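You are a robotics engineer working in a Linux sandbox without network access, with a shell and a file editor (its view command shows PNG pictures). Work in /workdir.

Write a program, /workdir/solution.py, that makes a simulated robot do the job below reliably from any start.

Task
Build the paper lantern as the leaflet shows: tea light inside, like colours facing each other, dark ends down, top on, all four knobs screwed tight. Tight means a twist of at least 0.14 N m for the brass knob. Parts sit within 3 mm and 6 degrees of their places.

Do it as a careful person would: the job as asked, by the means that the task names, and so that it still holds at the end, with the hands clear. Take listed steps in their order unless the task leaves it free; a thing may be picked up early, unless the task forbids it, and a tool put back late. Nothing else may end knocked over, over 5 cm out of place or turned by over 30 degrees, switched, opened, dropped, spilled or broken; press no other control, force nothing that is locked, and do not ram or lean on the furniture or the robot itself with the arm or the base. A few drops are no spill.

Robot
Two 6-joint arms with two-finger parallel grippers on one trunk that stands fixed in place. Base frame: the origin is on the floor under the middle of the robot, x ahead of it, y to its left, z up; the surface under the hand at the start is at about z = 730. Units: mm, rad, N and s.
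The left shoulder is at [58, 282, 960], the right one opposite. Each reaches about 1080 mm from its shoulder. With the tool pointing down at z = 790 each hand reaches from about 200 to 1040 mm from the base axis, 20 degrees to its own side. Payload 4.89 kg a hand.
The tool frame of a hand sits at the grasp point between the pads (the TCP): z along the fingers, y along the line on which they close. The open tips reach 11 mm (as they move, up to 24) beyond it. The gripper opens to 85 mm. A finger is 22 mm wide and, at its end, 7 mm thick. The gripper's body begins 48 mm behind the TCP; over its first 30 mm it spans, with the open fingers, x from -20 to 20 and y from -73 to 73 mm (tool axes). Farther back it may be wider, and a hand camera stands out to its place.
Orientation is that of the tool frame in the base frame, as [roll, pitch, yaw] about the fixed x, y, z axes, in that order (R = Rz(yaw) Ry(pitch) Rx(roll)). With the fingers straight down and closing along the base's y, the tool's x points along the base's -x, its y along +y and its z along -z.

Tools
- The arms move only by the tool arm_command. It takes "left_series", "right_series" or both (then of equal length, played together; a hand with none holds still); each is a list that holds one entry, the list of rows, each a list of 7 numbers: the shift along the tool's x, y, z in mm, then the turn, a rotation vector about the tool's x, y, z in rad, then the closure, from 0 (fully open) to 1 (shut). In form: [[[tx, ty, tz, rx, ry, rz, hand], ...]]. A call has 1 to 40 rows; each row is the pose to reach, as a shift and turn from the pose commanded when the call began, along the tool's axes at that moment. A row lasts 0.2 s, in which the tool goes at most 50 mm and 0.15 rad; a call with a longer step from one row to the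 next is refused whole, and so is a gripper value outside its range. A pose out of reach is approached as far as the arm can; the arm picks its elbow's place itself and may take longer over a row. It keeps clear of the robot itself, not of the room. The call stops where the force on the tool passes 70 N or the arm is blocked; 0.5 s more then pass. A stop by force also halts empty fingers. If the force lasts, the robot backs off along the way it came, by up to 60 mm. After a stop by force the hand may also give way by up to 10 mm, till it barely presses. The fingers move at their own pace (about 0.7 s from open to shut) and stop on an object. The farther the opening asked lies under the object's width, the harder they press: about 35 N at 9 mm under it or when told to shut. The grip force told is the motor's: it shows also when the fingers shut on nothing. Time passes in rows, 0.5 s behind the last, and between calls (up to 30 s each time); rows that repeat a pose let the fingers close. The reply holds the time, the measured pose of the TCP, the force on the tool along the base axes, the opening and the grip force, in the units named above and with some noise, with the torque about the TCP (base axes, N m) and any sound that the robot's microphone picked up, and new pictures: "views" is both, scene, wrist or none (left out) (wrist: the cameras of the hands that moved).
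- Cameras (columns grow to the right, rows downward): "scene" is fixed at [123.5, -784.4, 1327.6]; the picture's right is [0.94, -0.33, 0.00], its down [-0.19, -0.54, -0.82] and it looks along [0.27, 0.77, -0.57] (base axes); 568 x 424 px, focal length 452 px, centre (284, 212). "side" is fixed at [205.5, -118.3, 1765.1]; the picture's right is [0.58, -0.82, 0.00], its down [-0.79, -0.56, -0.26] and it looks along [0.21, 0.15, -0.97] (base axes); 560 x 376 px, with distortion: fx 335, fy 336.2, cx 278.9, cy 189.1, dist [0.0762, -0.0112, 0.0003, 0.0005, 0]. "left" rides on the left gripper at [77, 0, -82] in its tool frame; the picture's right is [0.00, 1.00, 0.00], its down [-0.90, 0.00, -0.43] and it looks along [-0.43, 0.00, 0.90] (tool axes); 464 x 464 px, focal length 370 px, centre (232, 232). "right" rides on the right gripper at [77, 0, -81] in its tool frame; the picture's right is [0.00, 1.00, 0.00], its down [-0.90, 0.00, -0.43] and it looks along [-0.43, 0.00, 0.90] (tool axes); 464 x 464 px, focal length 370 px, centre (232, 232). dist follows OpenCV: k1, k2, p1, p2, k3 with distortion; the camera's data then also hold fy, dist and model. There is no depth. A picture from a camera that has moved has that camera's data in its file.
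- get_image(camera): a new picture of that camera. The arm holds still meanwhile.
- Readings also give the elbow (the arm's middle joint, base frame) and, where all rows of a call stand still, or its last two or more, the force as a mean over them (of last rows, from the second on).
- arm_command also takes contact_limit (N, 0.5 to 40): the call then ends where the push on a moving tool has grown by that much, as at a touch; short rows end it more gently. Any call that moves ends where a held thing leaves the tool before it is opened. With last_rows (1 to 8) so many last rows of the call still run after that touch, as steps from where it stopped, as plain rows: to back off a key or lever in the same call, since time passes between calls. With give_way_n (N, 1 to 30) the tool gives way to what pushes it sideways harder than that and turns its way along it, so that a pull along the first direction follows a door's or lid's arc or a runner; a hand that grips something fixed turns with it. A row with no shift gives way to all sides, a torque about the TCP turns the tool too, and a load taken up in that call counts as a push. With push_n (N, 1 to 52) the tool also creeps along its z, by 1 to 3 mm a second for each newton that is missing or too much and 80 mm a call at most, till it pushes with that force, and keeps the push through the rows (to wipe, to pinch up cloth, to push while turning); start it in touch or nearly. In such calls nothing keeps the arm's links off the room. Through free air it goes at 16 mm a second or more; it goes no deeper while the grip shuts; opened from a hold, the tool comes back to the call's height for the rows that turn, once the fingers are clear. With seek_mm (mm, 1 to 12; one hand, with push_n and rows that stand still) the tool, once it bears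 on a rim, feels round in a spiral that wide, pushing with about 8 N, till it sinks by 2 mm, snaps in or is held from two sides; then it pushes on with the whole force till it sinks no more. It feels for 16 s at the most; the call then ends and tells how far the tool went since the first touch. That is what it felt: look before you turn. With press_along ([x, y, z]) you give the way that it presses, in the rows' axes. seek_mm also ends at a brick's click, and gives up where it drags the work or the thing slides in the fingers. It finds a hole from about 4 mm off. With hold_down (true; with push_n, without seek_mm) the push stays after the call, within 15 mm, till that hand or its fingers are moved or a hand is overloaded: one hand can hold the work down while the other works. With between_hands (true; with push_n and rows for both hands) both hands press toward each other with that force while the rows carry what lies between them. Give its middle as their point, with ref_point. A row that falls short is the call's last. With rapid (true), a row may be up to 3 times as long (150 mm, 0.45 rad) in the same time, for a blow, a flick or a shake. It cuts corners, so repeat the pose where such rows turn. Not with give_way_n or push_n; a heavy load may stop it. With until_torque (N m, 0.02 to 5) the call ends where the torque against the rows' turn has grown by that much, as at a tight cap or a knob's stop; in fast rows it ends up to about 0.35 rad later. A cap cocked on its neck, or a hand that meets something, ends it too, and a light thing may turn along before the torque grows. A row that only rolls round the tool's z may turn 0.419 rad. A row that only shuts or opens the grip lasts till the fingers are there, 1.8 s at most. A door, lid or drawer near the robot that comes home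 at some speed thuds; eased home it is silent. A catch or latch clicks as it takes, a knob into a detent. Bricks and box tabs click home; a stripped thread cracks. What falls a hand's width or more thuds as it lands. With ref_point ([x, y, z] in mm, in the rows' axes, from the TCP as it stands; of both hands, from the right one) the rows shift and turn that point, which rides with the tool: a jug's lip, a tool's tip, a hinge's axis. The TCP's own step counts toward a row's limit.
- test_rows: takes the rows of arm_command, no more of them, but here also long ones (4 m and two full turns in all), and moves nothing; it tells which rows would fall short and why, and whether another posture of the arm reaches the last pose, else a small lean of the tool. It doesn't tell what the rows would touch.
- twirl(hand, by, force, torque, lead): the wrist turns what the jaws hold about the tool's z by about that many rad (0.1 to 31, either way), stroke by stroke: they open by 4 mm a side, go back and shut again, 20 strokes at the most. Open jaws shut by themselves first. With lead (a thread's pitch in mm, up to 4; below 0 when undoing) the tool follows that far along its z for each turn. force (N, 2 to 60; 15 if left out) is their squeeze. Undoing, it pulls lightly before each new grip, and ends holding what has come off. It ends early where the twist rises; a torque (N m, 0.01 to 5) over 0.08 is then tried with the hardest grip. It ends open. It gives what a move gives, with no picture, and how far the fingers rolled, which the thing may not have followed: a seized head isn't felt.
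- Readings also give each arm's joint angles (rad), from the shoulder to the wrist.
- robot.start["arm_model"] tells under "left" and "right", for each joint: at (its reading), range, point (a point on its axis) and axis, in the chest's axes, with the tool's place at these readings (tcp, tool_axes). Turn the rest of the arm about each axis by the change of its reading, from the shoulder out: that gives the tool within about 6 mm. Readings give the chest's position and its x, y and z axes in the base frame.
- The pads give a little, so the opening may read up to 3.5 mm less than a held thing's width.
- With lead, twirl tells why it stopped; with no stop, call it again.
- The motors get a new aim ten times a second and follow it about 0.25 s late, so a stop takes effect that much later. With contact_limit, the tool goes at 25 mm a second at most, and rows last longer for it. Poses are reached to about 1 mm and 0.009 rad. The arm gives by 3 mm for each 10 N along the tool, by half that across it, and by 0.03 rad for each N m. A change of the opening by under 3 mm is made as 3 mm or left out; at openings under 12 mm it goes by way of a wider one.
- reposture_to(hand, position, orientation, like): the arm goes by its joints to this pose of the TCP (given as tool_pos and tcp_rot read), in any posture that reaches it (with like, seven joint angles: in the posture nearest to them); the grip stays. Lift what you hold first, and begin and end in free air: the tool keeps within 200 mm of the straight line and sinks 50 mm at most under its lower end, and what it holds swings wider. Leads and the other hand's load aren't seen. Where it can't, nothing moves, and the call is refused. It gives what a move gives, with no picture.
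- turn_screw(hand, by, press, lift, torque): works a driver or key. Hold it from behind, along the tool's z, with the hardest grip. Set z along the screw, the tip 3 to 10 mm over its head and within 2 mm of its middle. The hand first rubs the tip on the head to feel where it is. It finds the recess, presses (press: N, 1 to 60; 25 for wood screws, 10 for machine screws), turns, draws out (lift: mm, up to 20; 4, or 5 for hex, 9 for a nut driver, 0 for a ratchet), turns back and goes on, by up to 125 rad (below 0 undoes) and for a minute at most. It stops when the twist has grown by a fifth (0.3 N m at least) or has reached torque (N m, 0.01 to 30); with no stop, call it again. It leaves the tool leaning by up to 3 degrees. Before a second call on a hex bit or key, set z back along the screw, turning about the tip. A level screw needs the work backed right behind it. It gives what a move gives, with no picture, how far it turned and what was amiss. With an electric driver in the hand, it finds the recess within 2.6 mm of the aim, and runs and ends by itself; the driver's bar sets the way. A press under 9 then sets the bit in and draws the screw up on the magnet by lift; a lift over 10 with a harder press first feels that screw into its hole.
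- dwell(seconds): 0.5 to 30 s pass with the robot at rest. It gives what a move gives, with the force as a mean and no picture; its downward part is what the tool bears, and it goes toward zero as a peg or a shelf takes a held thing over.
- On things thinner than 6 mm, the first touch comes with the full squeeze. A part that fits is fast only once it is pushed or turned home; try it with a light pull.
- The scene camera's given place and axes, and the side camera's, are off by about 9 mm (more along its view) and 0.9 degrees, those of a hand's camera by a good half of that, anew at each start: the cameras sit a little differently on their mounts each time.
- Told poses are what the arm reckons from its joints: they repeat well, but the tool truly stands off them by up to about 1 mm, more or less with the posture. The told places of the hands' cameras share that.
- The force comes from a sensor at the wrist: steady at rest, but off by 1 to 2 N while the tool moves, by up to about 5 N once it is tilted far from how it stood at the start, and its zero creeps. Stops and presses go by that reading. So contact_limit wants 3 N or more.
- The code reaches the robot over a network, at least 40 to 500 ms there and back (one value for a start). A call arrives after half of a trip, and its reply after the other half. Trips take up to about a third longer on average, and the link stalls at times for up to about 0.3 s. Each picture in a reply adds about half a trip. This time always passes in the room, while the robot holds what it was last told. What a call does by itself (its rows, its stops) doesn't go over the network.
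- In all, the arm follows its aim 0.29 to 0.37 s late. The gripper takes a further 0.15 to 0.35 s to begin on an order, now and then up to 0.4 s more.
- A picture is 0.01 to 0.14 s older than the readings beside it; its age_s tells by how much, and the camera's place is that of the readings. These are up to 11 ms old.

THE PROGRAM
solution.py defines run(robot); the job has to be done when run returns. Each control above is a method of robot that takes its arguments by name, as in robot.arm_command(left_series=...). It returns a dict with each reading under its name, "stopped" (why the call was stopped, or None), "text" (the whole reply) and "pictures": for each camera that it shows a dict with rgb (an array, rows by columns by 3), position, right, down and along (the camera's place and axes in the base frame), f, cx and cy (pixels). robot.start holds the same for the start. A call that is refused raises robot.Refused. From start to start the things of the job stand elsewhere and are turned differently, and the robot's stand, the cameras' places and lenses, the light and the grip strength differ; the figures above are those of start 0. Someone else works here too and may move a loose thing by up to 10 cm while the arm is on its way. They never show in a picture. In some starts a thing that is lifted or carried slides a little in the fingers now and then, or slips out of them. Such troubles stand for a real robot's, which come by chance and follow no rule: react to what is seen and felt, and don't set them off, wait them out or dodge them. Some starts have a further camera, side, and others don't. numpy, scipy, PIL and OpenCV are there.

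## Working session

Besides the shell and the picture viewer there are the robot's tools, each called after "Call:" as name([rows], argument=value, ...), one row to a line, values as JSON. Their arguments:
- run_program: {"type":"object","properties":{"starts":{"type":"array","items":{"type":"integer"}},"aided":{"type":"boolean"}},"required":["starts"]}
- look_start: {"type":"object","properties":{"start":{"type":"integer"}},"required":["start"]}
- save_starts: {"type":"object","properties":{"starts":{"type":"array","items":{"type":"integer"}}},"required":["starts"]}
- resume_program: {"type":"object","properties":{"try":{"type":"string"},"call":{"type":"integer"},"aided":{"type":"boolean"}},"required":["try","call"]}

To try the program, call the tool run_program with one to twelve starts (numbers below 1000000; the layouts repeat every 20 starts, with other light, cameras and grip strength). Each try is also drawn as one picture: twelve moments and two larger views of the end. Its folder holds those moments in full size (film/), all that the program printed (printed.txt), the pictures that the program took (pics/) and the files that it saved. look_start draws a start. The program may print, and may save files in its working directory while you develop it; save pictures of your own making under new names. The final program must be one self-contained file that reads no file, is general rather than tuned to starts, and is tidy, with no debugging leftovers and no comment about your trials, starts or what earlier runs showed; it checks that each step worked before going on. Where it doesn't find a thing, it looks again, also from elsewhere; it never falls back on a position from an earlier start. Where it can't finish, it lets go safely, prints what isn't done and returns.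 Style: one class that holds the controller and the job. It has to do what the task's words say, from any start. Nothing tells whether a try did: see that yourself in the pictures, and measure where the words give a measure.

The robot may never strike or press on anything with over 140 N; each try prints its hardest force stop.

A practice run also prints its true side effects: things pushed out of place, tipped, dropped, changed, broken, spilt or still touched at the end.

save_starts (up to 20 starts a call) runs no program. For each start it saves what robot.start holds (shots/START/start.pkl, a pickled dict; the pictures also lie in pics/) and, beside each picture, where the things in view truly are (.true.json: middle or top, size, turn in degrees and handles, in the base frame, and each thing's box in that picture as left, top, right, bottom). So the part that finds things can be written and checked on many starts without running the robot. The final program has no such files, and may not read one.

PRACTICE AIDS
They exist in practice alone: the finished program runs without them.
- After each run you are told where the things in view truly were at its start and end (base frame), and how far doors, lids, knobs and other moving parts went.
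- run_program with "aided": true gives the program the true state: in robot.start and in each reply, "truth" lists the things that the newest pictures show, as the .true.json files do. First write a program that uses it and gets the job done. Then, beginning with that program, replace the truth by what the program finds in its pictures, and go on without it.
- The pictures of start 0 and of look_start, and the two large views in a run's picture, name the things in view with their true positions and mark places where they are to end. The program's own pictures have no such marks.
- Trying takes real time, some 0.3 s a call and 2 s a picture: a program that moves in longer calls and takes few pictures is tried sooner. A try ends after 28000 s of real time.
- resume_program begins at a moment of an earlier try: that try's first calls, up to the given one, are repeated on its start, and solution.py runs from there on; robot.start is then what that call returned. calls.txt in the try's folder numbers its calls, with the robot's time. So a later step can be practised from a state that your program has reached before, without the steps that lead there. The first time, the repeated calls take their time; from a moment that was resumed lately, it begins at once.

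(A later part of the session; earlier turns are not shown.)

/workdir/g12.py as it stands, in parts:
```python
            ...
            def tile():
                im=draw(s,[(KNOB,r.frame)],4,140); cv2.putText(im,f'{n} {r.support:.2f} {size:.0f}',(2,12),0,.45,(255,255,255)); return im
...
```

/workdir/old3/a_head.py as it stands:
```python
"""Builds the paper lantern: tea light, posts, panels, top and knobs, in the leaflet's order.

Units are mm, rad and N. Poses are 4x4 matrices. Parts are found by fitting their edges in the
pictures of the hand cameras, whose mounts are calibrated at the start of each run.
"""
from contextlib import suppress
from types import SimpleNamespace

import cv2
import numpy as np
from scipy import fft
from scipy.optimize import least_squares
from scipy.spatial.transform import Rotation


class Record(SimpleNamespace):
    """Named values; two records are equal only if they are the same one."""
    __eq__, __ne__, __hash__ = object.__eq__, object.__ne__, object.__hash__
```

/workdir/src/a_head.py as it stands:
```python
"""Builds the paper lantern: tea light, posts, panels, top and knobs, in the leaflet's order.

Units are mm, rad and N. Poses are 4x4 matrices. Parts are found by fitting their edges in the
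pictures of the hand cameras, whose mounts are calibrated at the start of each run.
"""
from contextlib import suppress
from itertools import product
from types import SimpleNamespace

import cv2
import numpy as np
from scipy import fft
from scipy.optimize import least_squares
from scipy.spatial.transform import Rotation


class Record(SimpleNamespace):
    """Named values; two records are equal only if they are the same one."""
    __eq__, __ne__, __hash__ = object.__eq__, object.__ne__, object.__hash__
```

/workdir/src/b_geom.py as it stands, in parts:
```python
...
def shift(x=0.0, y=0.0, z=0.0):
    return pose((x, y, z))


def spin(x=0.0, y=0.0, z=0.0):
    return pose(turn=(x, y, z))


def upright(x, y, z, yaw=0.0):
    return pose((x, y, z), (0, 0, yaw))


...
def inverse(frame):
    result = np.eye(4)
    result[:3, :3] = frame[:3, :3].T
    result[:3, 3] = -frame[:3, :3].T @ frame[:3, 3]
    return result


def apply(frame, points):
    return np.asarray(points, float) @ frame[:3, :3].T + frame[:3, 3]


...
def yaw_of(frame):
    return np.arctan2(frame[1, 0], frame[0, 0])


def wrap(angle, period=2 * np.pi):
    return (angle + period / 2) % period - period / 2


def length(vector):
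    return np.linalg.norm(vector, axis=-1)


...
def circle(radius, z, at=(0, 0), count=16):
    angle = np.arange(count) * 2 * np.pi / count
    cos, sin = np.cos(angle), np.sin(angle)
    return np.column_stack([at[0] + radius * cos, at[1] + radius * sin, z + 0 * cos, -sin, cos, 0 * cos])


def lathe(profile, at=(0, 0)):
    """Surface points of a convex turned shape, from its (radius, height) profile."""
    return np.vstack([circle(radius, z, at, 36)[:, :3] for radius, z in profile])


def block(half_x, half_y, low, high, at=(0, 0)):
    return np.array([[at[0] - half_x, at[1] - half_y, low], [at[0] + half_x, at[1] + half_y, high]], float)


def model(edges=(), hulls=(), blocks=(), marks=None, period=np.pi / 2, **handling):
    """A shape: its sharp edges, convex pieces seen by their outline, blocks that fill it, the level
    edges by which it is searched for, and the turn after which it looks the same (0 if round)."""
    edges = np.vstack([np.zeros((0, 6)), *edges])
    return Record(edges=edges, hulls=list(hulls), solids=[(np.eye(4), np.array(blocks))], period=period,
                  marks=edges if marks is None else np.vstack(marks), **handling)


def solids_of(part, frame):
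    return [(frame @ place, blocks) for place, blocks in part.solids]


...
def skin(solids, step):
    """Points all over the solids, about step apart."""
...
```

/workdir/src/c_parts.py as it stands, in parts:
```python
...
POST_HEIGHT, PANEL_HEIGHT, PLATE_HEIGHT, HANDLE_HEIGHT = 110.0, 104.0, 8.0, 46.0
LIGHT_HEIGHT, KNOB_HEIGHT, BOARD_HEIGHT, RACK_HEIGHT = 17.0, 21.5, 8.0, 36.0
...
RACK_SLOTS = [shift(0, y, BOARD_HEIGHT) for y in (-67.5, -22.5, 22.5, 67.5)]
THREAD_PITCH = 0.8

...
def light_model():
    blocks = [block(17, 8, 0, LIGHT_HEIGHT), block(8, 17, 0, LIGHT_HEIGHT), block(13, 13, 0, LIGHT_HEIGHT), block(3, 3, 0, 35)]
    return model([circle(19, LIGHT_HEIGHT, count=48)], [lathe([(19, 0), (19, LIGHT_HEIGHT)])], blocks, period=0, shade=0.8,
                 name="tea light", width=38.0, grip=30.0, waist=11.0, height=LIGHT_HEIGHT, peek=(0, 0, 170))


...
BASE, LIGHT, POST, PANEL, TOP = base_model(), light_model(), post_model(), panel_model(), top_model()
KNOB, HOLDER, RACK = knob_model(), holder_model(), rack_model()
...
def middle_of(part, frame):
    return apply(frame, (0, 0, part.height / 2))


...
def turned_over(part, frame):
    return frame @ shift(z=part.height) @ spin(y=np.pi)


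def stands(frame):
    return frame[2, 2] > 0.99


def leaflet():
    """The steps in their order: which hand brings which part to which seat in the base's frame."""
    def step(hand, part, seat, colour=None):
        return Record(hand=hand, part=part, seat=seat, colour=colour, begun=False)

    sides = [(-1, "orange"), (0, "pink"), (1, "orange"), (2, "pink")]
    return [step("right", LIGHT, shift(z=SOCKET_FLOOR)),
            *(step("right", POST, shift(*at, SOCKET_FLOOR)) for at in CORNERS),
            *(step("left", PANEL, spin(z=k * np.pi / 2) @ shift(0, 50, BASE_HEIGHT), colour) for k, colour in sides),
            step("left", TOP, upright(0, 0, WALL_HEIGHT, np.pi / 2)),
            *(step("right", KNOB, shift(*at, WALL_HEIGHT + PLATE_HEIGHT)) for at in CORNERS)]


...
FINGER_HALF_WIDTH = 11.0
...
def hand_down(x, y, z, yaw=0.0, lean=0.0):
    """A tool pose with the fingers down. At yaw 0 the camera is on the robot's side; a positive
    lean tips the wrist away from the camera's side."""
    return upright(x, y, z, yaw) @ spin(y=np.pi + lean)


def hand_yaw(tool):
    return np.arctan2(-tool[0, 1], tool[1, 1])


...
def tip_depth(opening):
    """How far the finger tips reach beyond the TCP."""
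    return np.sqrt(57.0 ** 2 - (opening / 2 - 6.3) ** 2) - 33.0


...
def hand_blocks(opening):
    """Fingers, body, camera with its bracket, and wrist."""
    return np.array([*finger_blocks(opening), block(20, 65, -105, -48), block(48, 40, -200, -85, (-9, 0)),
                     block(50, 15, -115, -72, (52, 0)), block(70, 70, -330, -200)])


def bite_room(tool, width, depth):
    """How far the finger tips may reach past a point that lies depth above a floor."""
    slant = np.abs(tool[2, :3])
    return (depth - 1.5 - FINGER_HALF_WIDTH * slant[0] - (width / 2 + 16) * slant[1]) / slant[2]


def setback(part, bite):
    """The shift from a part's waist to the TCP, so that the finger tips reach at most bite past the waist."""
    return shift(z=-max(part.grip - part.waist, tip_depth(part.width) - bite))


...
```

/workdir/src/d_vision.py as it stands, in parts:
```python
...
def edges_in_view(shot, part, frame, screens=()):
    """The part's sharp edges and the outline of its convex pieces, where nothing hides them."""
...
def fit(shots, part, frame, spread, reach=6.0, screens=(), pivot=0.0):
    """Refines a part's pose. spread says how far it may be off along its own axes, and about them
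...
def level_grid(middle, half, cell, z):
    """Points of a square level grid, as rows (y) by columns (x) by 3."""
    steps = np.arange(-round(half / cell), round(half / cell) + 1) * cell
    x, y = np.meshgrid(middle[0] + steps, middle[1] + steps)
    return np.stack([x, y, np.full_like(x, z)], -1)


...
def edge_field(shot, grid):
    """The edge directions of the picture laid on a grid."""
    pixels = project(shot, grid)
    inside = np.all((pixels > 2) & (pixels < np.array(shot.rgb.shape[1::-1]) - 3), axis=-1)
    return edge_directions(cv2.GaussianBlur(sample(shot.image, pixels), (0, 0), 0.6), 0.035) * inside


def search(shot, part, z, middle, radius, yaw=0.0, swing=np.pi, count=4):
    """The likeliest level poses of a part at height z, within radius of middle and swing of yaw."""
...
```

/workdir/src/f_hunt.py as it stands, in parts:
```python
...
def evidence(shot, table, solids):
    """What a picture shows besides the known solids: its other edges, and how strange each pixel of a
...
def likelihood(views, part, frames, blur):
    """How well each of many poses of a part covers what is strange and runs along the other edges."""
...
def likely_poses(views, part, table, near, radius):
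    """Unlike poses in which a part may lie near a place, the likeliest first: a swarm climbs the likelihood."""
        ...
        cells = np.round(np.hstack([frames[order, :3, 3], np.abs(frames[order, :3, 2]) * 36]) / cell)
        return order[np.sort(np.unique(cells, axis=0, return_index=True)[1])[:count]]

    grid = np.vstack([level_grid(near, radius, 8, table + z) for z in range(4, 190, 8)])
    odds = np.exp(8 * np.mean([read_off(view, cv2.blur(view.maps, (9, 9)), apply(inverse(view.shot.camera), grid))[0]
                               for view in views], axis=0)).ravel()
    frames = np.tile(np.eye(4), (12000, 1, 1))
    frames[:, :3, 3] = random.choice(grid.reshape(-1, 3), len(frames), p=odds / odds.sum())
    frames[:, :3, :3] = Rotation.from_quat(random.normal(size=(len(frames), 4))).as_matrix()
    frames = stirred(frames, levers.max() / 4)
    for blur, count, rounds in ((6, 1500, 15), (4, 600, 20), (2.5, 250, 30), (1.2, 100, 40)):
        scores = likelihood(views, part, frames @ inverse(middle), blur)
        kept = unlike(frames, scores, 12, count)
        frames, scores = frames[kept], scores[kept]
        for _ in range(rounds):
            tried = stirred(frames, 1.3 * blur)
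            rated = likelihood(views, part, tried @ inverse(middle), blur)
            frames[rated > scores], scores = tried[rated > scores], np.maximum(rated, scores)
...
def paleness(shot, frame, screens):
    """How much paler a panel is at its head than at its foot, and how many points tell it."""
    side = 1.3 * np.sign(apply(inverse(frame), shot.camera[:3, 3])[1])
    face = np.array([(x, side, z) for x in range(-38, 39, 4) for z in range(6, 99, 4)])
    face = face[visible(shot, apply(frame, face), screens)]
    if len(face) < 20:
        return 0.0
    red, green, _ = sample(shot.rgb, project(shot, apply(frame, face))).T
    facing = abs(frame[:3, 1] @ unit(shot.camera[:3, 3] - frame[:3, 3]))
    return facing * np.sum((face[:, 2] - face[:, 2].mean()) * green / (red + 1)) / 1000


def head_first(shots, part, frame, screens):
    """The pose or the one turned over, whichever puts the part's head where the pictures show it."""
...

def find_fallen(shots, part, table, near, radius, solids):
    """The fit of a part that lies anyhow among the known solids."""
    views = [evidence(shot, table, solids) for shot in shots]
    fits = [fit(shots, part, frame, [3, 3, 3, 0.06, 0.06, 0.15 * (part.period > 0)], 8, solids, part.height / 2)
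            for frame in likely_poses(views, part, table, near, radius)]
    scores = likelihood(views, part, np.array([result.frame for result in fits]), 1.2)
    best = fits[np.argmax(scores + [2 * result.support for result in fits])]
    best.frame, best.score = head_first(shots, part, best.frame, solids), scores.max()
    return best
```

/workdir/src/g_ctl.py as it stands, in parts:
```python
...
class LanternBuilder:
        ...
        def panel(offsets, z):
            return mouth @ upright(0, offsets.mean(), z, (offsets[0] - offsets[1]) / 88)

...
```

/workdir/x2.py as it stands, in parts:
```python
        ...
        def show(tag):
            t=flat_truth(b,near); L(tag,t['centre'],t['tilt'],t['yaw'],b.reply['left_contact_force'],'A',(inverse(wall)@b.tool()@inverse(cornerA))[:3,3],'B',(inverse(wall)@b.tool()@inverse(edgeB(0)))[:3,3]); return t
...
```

View /workdir/v/a.png

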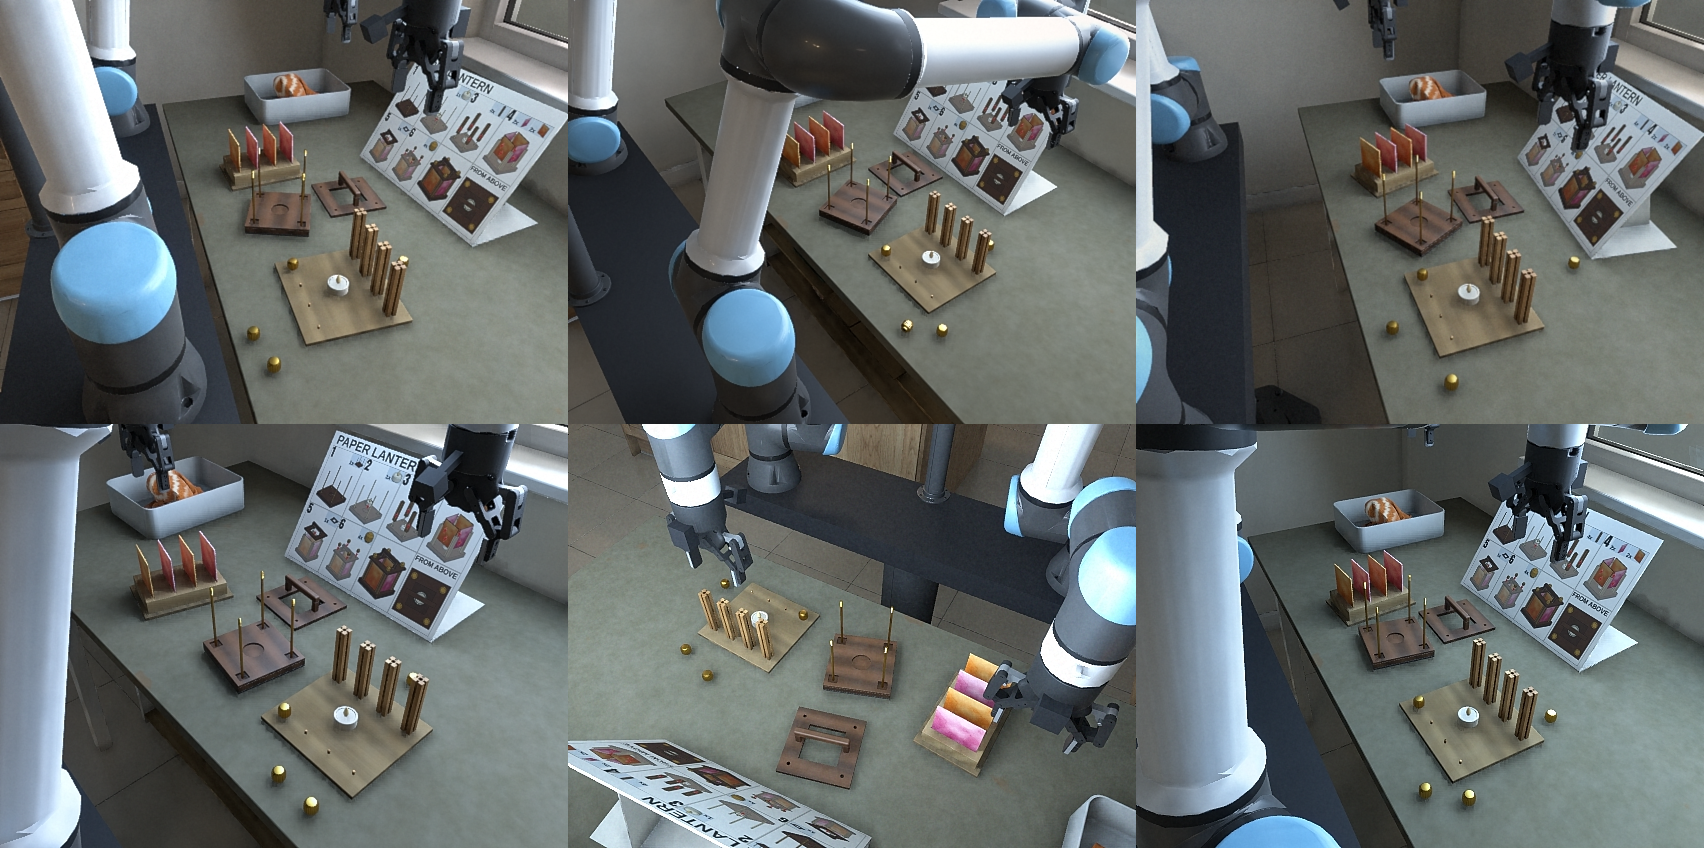

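```bash
cd /workdir && cp -r src old4 && python3 - <<'E'
p='/workdir/src/a_head.py'; s=open(p).read()
s=s.replace('from contextlib import suppress\nfrom itertools import product\n','from collections import Counter\nfrom contextlib import suppress\nfrom itertools import islice, product, takewhile\n')
s=s.replace('from scipy import fft\nfrom scipy.optimize import least_squares\n','from scipy import fft, sparse\nfrom scipy.optimize import least_squares\nfrom scipy.sparse.csgraph import dijkstra\n')
open(p,'w').write(s)

p='/workdir/src/c_parts.py'; s=open(p).read()
s=s.replace('''    blocks = [block(17, 8, 0, LIGHT_HEIGHT), block(8, 17, 0, LIGHT_HEIGHT), block(13, 13, 0, LIGHT_HEIGHT), block(3, 3, 0, 35)]
    return model([circle(19, LIGHT_HEIGHT, count=48)], [lathe([(19, 0), (19, LIGHT_HEIGHT)])], blocks, period=0, shade=0.8,
                 name''','''    blocks = [*(block(*half, 0, LIGHT_HEIGHT) for half in ((17, 8), (13, 13), (8, 17))), block(3, 3, 0, 35)]
    return model([circle(19, LIGHT_HEIGHT, count=48)], [lathe([(19, 0), (19, LIGHT_HEIGHT)])], blocks,
                 period=0, shade=0.8,
                 name''')
s=s.replace('''def leaflet():''','''def panel_edges(frame):
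    """Frames in the middles of a panel's head, one side, foot and other side, with z pointing outward."""
    return [frame @ shift(z=PANEL_HEIGHT / 2) @ spin(y=k * np.pi / 2) @ shift(z=PANEL_SPANS[k % 2] / 2) for k in range(4)]


def leaflet():''')
s=s.replace('''THREAD_PITCH = 0.8''','''PANEL_SPANS = (PANEL_HEIGHT, 88.0)
THREAD_PITCH = 0.8''')
open(p,'w').write(s)

p='/workdir/src/f_hunt.py'; s=open(p).read()
s=s.replace('''    frames[:, :3, :3] = Rotation.from_quat(random.normal(size=(len(frames), 4))).as_matrix()
''','''    quaternions = random.normal(size=(len(frames), 4))
    quaternions[::4, :2] = 0  # every fourth pose starts upright
    frames[:, :3, :3] = Rotation.from_quat(quaternions).as_matrix()
''')
s=s.replace('''    """How much paler a panel is at its head than at its foot, and how many points tell it."""''','''    """How much paler a picture shows a panel toward its head, weighted by how much of it shows."""''')
s=s[:s.index('def find_fallen(')]+'''def find_fallen(shots, part, table, near, radius, solids):
    """The fit of a part that lies anyhow among the known solids."""
    def refined(frame):
        return fit(shots, part, frame, [3, 3, 3, 0.06, 0.06, 0.15 * (part.period > 0)], 8, solids, part.height / 2)

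    def merit(result):
        return likelihood(views, part, result.frame[None], 1.2)[0] + 2 * result.support

    views = [evidence(shot, table, solids) for shot in shots]
    fits = sorted(map(refined, likely_poses(views, part, table, near, radius)), key=merit)[-3:]
    best = max([*fits, *(refined(result.frame) for result in fits)], key=merit)
    best.frame, best.merit = head_first(shots, part, best.frame, solids), merit(best)
    return best


def find_again(shots, part, frame, screens):
    """The pose of a large thing that may have been moved on the table; the old one if it doesn't show."""
    shot = max(shots, key=lambda shot: len(edges_in_view(shot, part, frame)))
    hits = search(shot, part, frame[2, 3], frame[:3, 3], 120, yaw_of(frame), 0.5, 2)
    fits = [fit(shots, part, guess, [3, 3, 0, 0, 0, 0.04], 5.5, screens) for guess in [frame, *(h.frame for h in hits)]]
    best = max(fits, key=lambda result: result.count)
    return best.frame if best.support > 0.55 and best.count > 150 else frame


def table_front(shot, lantern):
    """The x of the table's front edge: the first long line before the lantern. It is nearer if none shows."""
    grid = level_grid(lantern[:2, 3] - (200, 0), 90, 2, lantern[2, 3])
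    strength = cv2.dilate(edge_field(shot, grid).real.copy(), np.ones((1, 5))).mean(axis=0)
    lines = grid[0, :-5][strength[:-5] > 0.6, 0]
    return lines.max() if len(lines) else grid[0, -1, 0]
'''
open(p,'w').write(s)
E
cat > src/fa_plan.py <<'E'


# ------------------------------------------------------------------------------ ways to take parts

MAX_YAW = 2.4
SPARE = 18.0
PINCH_OPENING, TIPPING_OPENING = PANEL.width + SPARE, 40.0


def within_wrist(tool):
    return tool[2, 2] < -0.6 and abs(hand_yaw(tool)) < MAX_YAW


def strain(tool):
    """The cost of a tool pose for being far from straight down with the camera on the robot's side."""
    return 3 * (1 + tool[2, 2]) + abs(tool[2, 1]) + 0.13 * abs(hand_yaw(tool))


def grasps(part, frame, ground):
    """Ways to take a part across its waist. A knob may also be taken anyhow, like a ball."""
    variants = [(frame, 0, False)]
    if part is POST:
        variants.append((turned_over(part, frame), 0, False))
    if part is KNOB:
        variants += [(shift(*middle_of(part, frame)) @ shift(z=-part.waist), aside, True) for aside in (0, -4, 4)]
    floor = max(ground, skin(solids_of(part, frame), 200)[:, 2].min() - 3 * (part is KNOB and not stands(frame)))
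    rolls = np.arange(24) * np.pi / 12
    askew = np.abs(wrap(rolls, part.period)) if part.period else np.zeros(24)
    usable = askew < (0.55 if part is POST and not stands(frame) else 0.01)
    leans = [0] if part in (PANEL, TOP) else np.arange(-11, 12) * np.pi / 12
    for (place, aside, anyhow), (roll, skew), lean in product(variants, zip(rolls[usable], askew[usable]), leans):
        tool = place @ spin(z=roll) @ shift(aside, 0, part.waist) @ spin(y=np.pi + lean)
        if within_wrist(tool):
            room = bite_room(tool, part.width, tool[2, 3] - floor)
            detours = 2 if anyhow or abs(lean) > 0.9 else int(lean != 0)
            cost = strain(tool) + 3 * detours + lean ** 2 / 4 + skew + abs(aside) / 8
            for bite in [room] * (room > 0.5) + [2.0] * (room > 4 and part in (POST, KNOB)):
                yield Record(frame=place @ spin(z=roll), waist=tool, tool=tool @ setback(part, bite), bite=bite,
                             lean=lean, direct=not detours, cost=cost + 1.5 * (bite < room))


def pinches(frame, ground):
    """Ways to pinch an edge of a fallen panel. Where the hand can't get in line with the panel, one finger
    goes under the edge and the panel turns with the fingers as they close."""
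    corners = np.vstack([list(product(*bounds.T)) for bounds in hand_blocks(PINCH_OPENING)])
    for (k, edge), along, tilt, lean, turn, depth in product(enumerate(panel_edges(frame)), (0, -28, 28),
                                                             (0, -0.3, 0.3, -0.6, 0.6), (0, -0.4, 0.4), (0, np.pi), (24, 12)):
        hinge = edge @ shift(along) @ spin(x=tilt)
        tool = hinge @ shift(0, -7 * tilt, 0) @ spin(y=lean) @ shift(z=tip_depth(PINCH_OPENING) - depth) @ spin(z=turn) @ spin(y=np.pi)
        if within_wrist(tool) and depth * abs(tilt) < 8 and apply(tool, corners)[:, 2].min() > ground:
            cost = strain(tool) + 2 * abs(tilt) + abs(lean) + abs(along) / 80 - depth / 24 + 0.3 * min(k, 4 - k)
            yield Record(frame=hinge @ shift(-along) @ inverse(edge) @ frame, tool=tool, direct=False, cost=cost)


def regrasp(held):
    """For a panel with this pose in the tool's frame: the tool's pose over the edge on which the panel
    can stand, and its next pose there, which is on the middle of the head, or at a corner nearer to it."""
    edges = panel_edges(held)
    up = next(k for k in (0, 1, 3, 2) if edges[k][2, 2] < -0.65)
    top = shift(z=PANEL_SPANS[up % 2])
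    if up == 0:
        return top @ inverse(edges[0]), shift(z=PANEL.grip) @ spin(y=np.pi), True
    side = 1 if up == 3 else -1
    corner = top @ shift(side * PANEL_SPANS[1 - up % 2] / 2) @ spin(y=side * np.pi / 4)
    return top @ inverse(edges[up]), corner @ shift(z=-14) @ spin(y=np.pi), False


def presses(part, frame, opening):
    """Tool poses in which the finger tips touch a part from above, the best first."""
    points, found = skin(solids_of(part, frame), 4), []
    spots = product((0, -22, 22), (0, -26, 26)) if part is PANEL else product([0], (0, -35, 35) if part is POST else [0])
    for (x, z), yaw, lean in product(spots, np.arange(-9, 10) * np.pi / 12, (0, -0.45, 0.45)):
        heel = hand_down(*apply(frame, (x, 0, part.height / 2 + z)), yaw, lean)
        tips = apply(heel, [(0, side * (opening / 2 + 3.5), 0) for side in (-1, 1)])
        rises = [points[length(points[:, :2] - tip[:2]) < 5, 2].max(initial=-np.inf) - tip[2] for tip in tips]
        if min(rises) > -np.inf:
            tool = shift(z=max(rises)) @ heel @ shift(FINGER_HALF_WIDTH * np.sign(lean), 0, -tip_depth(opening))
            found.append((strain(tool) + np.ptp(rises) / 10 + np.hypot(x, z) / 40 + abs(lean), len(found), tool))
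    return [tool for _, _, tool in sorted(found)]


def tipping(span, side):
    """Tool poses that tip up a flat panel and bring the fingers round its edge; they are given in a frame at
    the foot of a wall that the panel touches, with x pointing away from the wall. Also the panel's pose then.

    The narrow side of one finger lifts the edge by friction, pushing a little all the while. The other
    finger, now lower, takes the edge over, raises it, and turns its pad to it."""
    half, tip = TIPPING_OPENING / 2, tip_depth(TIPPING_OPENING)

    def hand(x, y, z, yaw, roll, contact):
        return shift(x, side * y, z) @ spin(z=-side * yaw) @ spin(x=-side * roll) @ spin(y=np.pi) @ shift(*contact)

    first, second = (-FINGER_HALF_WIDTH, side * (half + 4.5), -tip), (-FINGER_HALF_WIDTH, -side * half, 14 - tip)
    heights = np.arange(0, 0.34 * span, 2.0)
    yielded = 1.5 + np.interp(heights, (0, 12, 36), (0, FEED1 * 12, FEED1 * 12 + FEED2 * 24))
    poses = [hand(np.sqrt(span ** 2 - z ** 2) - way, -half, z, YAW0 if z < 12 else 0.07, np.clip((z - ROLL0) / 60, 0, 0.33), first)
             for z, way in zip(heights, yielded)]

    def raised(angle, y, yaw, roll):
        return hand(span * np.cos(angle) - yielded[-1] - 0.5, y, span * np.sin(angle), yaw, roll, second)

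    start = np.arcsin(heights[-1] / span)
    poses += [raised(angle, half + 2, -0.07, 0.33 + 0.25 * (angle - start)) for angle in np.linspace(start, 0.8, 9)]
    poses += [raised(0.8 + 0.15 * share, (half + 2) * (1 - share), share * np.pi / 2, 0.45 + 0.15 * min(1, 4 * share))
              for share in np.linspace(0.1, 1, 10)]
    edge = shift(-yielded[-1]) @ spin(y=0.45) @ spin(z=-side * np.pi / 2) @ shift(z=span)
    poses += [edge @ shift(0, -side * (half - 1), z) @ spin(y=np.pi) for z in (6, -2, -10)]
    return poses, edge


FEED1, FEED2, YAW0, ROLL0 = 0.3, 0.2, 0.07, 0.0


def slide_ways(frame, solids, front, back):
    """The ways in which a panel can be slid over the table from its pose, avoiding the solids as far as it can.
    Gives a function that tells the cost of the way to a level pose (x along the panel) and the way's moves."""
    cell, turns, middle = 5.0, 12, middle_of(PANEL, frame)
    level = frame[:3, 2] if abs(frame[2, 2]) < abs(frame[2, 0]) else np.cross(frame[:3, 0], (0, 0, 1))
    start = upright(*middle[:2], 0, np.arctan2(level[1], level[0]))
    grid = level_grid(middle, 420, cell, 0)
    blocked = np.float32((grid[..., 0] < front - 18) | (grid[..., 0] > back))
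    for place, bounds in [(place, bounds) for place, blocks in solids for bounds in blocks]:
        corners = apply(place, list(product(*bounds.T)))
        outline = cv2.convexHull(np.int32((corners[:, :2] - grid[0, 0, :2]) / cell * 16))
        tall = np.ptp(corners[:, 2]) > 60
        blocked = np.maximum(blocked, cv2.fillConvexPoly(0 * blocked, outline, 8 if tall else 1, shift=4))
    costs = []
    for k in range(turns):
        beyond = np.abs(apply(spin(z=-yaw_of(start) - k * np.pi / turns), level_grid((0, 0), 90, cell, 0))[..., :2])
        beyond = np.max(beyond - np.divide(PANEL_SPANS, 2), axis=-1)
        costs.append(1 + cv2.filter2D(blocked, -1, np.float32(np.exp(-np.maximum(beyond + 4, 0) / 3))).clip(0))
    costs, nodes = np.array(costs), np.arange(turns * blocked.size).reshape(turns, *blocked.shape)
    costs[:, [0, -1]] = costs[:, :, [0, -1]] = 1e6
    steps = [(0, 0, 1), (0, 1, 0), (0, 1, 1), (0, 1, -1), (1, 0, 0)]
    weights = [(costs + np.roll(costs, step, (0, 1, 2))) / 2 * cell * length(np.multiply(step, (3, 1, 1))) for step in steps]
    ends = np.tile(nodes.ravel(), len(steps)), np.ravel([np.roll(nodes, step, (0, 1, 2)) for step in steps])
    origin = nodes[0, len(grid) // 2, len(grid) // 2]
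    totals, before = dijkstra(sparse.csr_matrix((np.ravel(weights), ends)), False, origin, True)

    def way_to(goal):
        column, row = np.round((goal[:2, 3] - grid[0, 0, :2]) / cell).astype(int).clip(0, len(grid) - 1)
        chain = [nodes[round((yaw_of(goal) - yaw_of(start)) * turns / np.pi) % turns, row, column]]
        while chain[-1] != origin:
            chain.append(before[chain[-1]])
        ks, rows, columns = np.unravel_index(chain[::-1], nodes.shape)
        yaws = np.unwrap([*(yaw_of(start) + ks[:-1] * np.pi / turns), yaw_of(goal)], period=np.pi)
        places = [*grid[rows[:-1], columns[:-1], :2], goal[:2, 3]]
        yaws += wrap(yaws[0] - yaw_of(start), np.pi) + yaw_of(start) - yaws[0]
        return totals[chain[0]], [upright(*place, 0, yaw) @ inverse(start) for place, yaw in zip(places, yaws)]

    return way_to
E
mv src/fa_plan.py src/g_plan.py; mv src/g_ctl.py src/h_ctl.py; sed -i 's/\[a-f\]_\*/[a-g]_*/; s/\[g-z\]_\*/[h-z]_*/' dev.py; python3 -c "
import numpy; print(numpy.__version__); import scipy; print(scipy.__version__)"
```

```text
2.3.5
1.16.1
```

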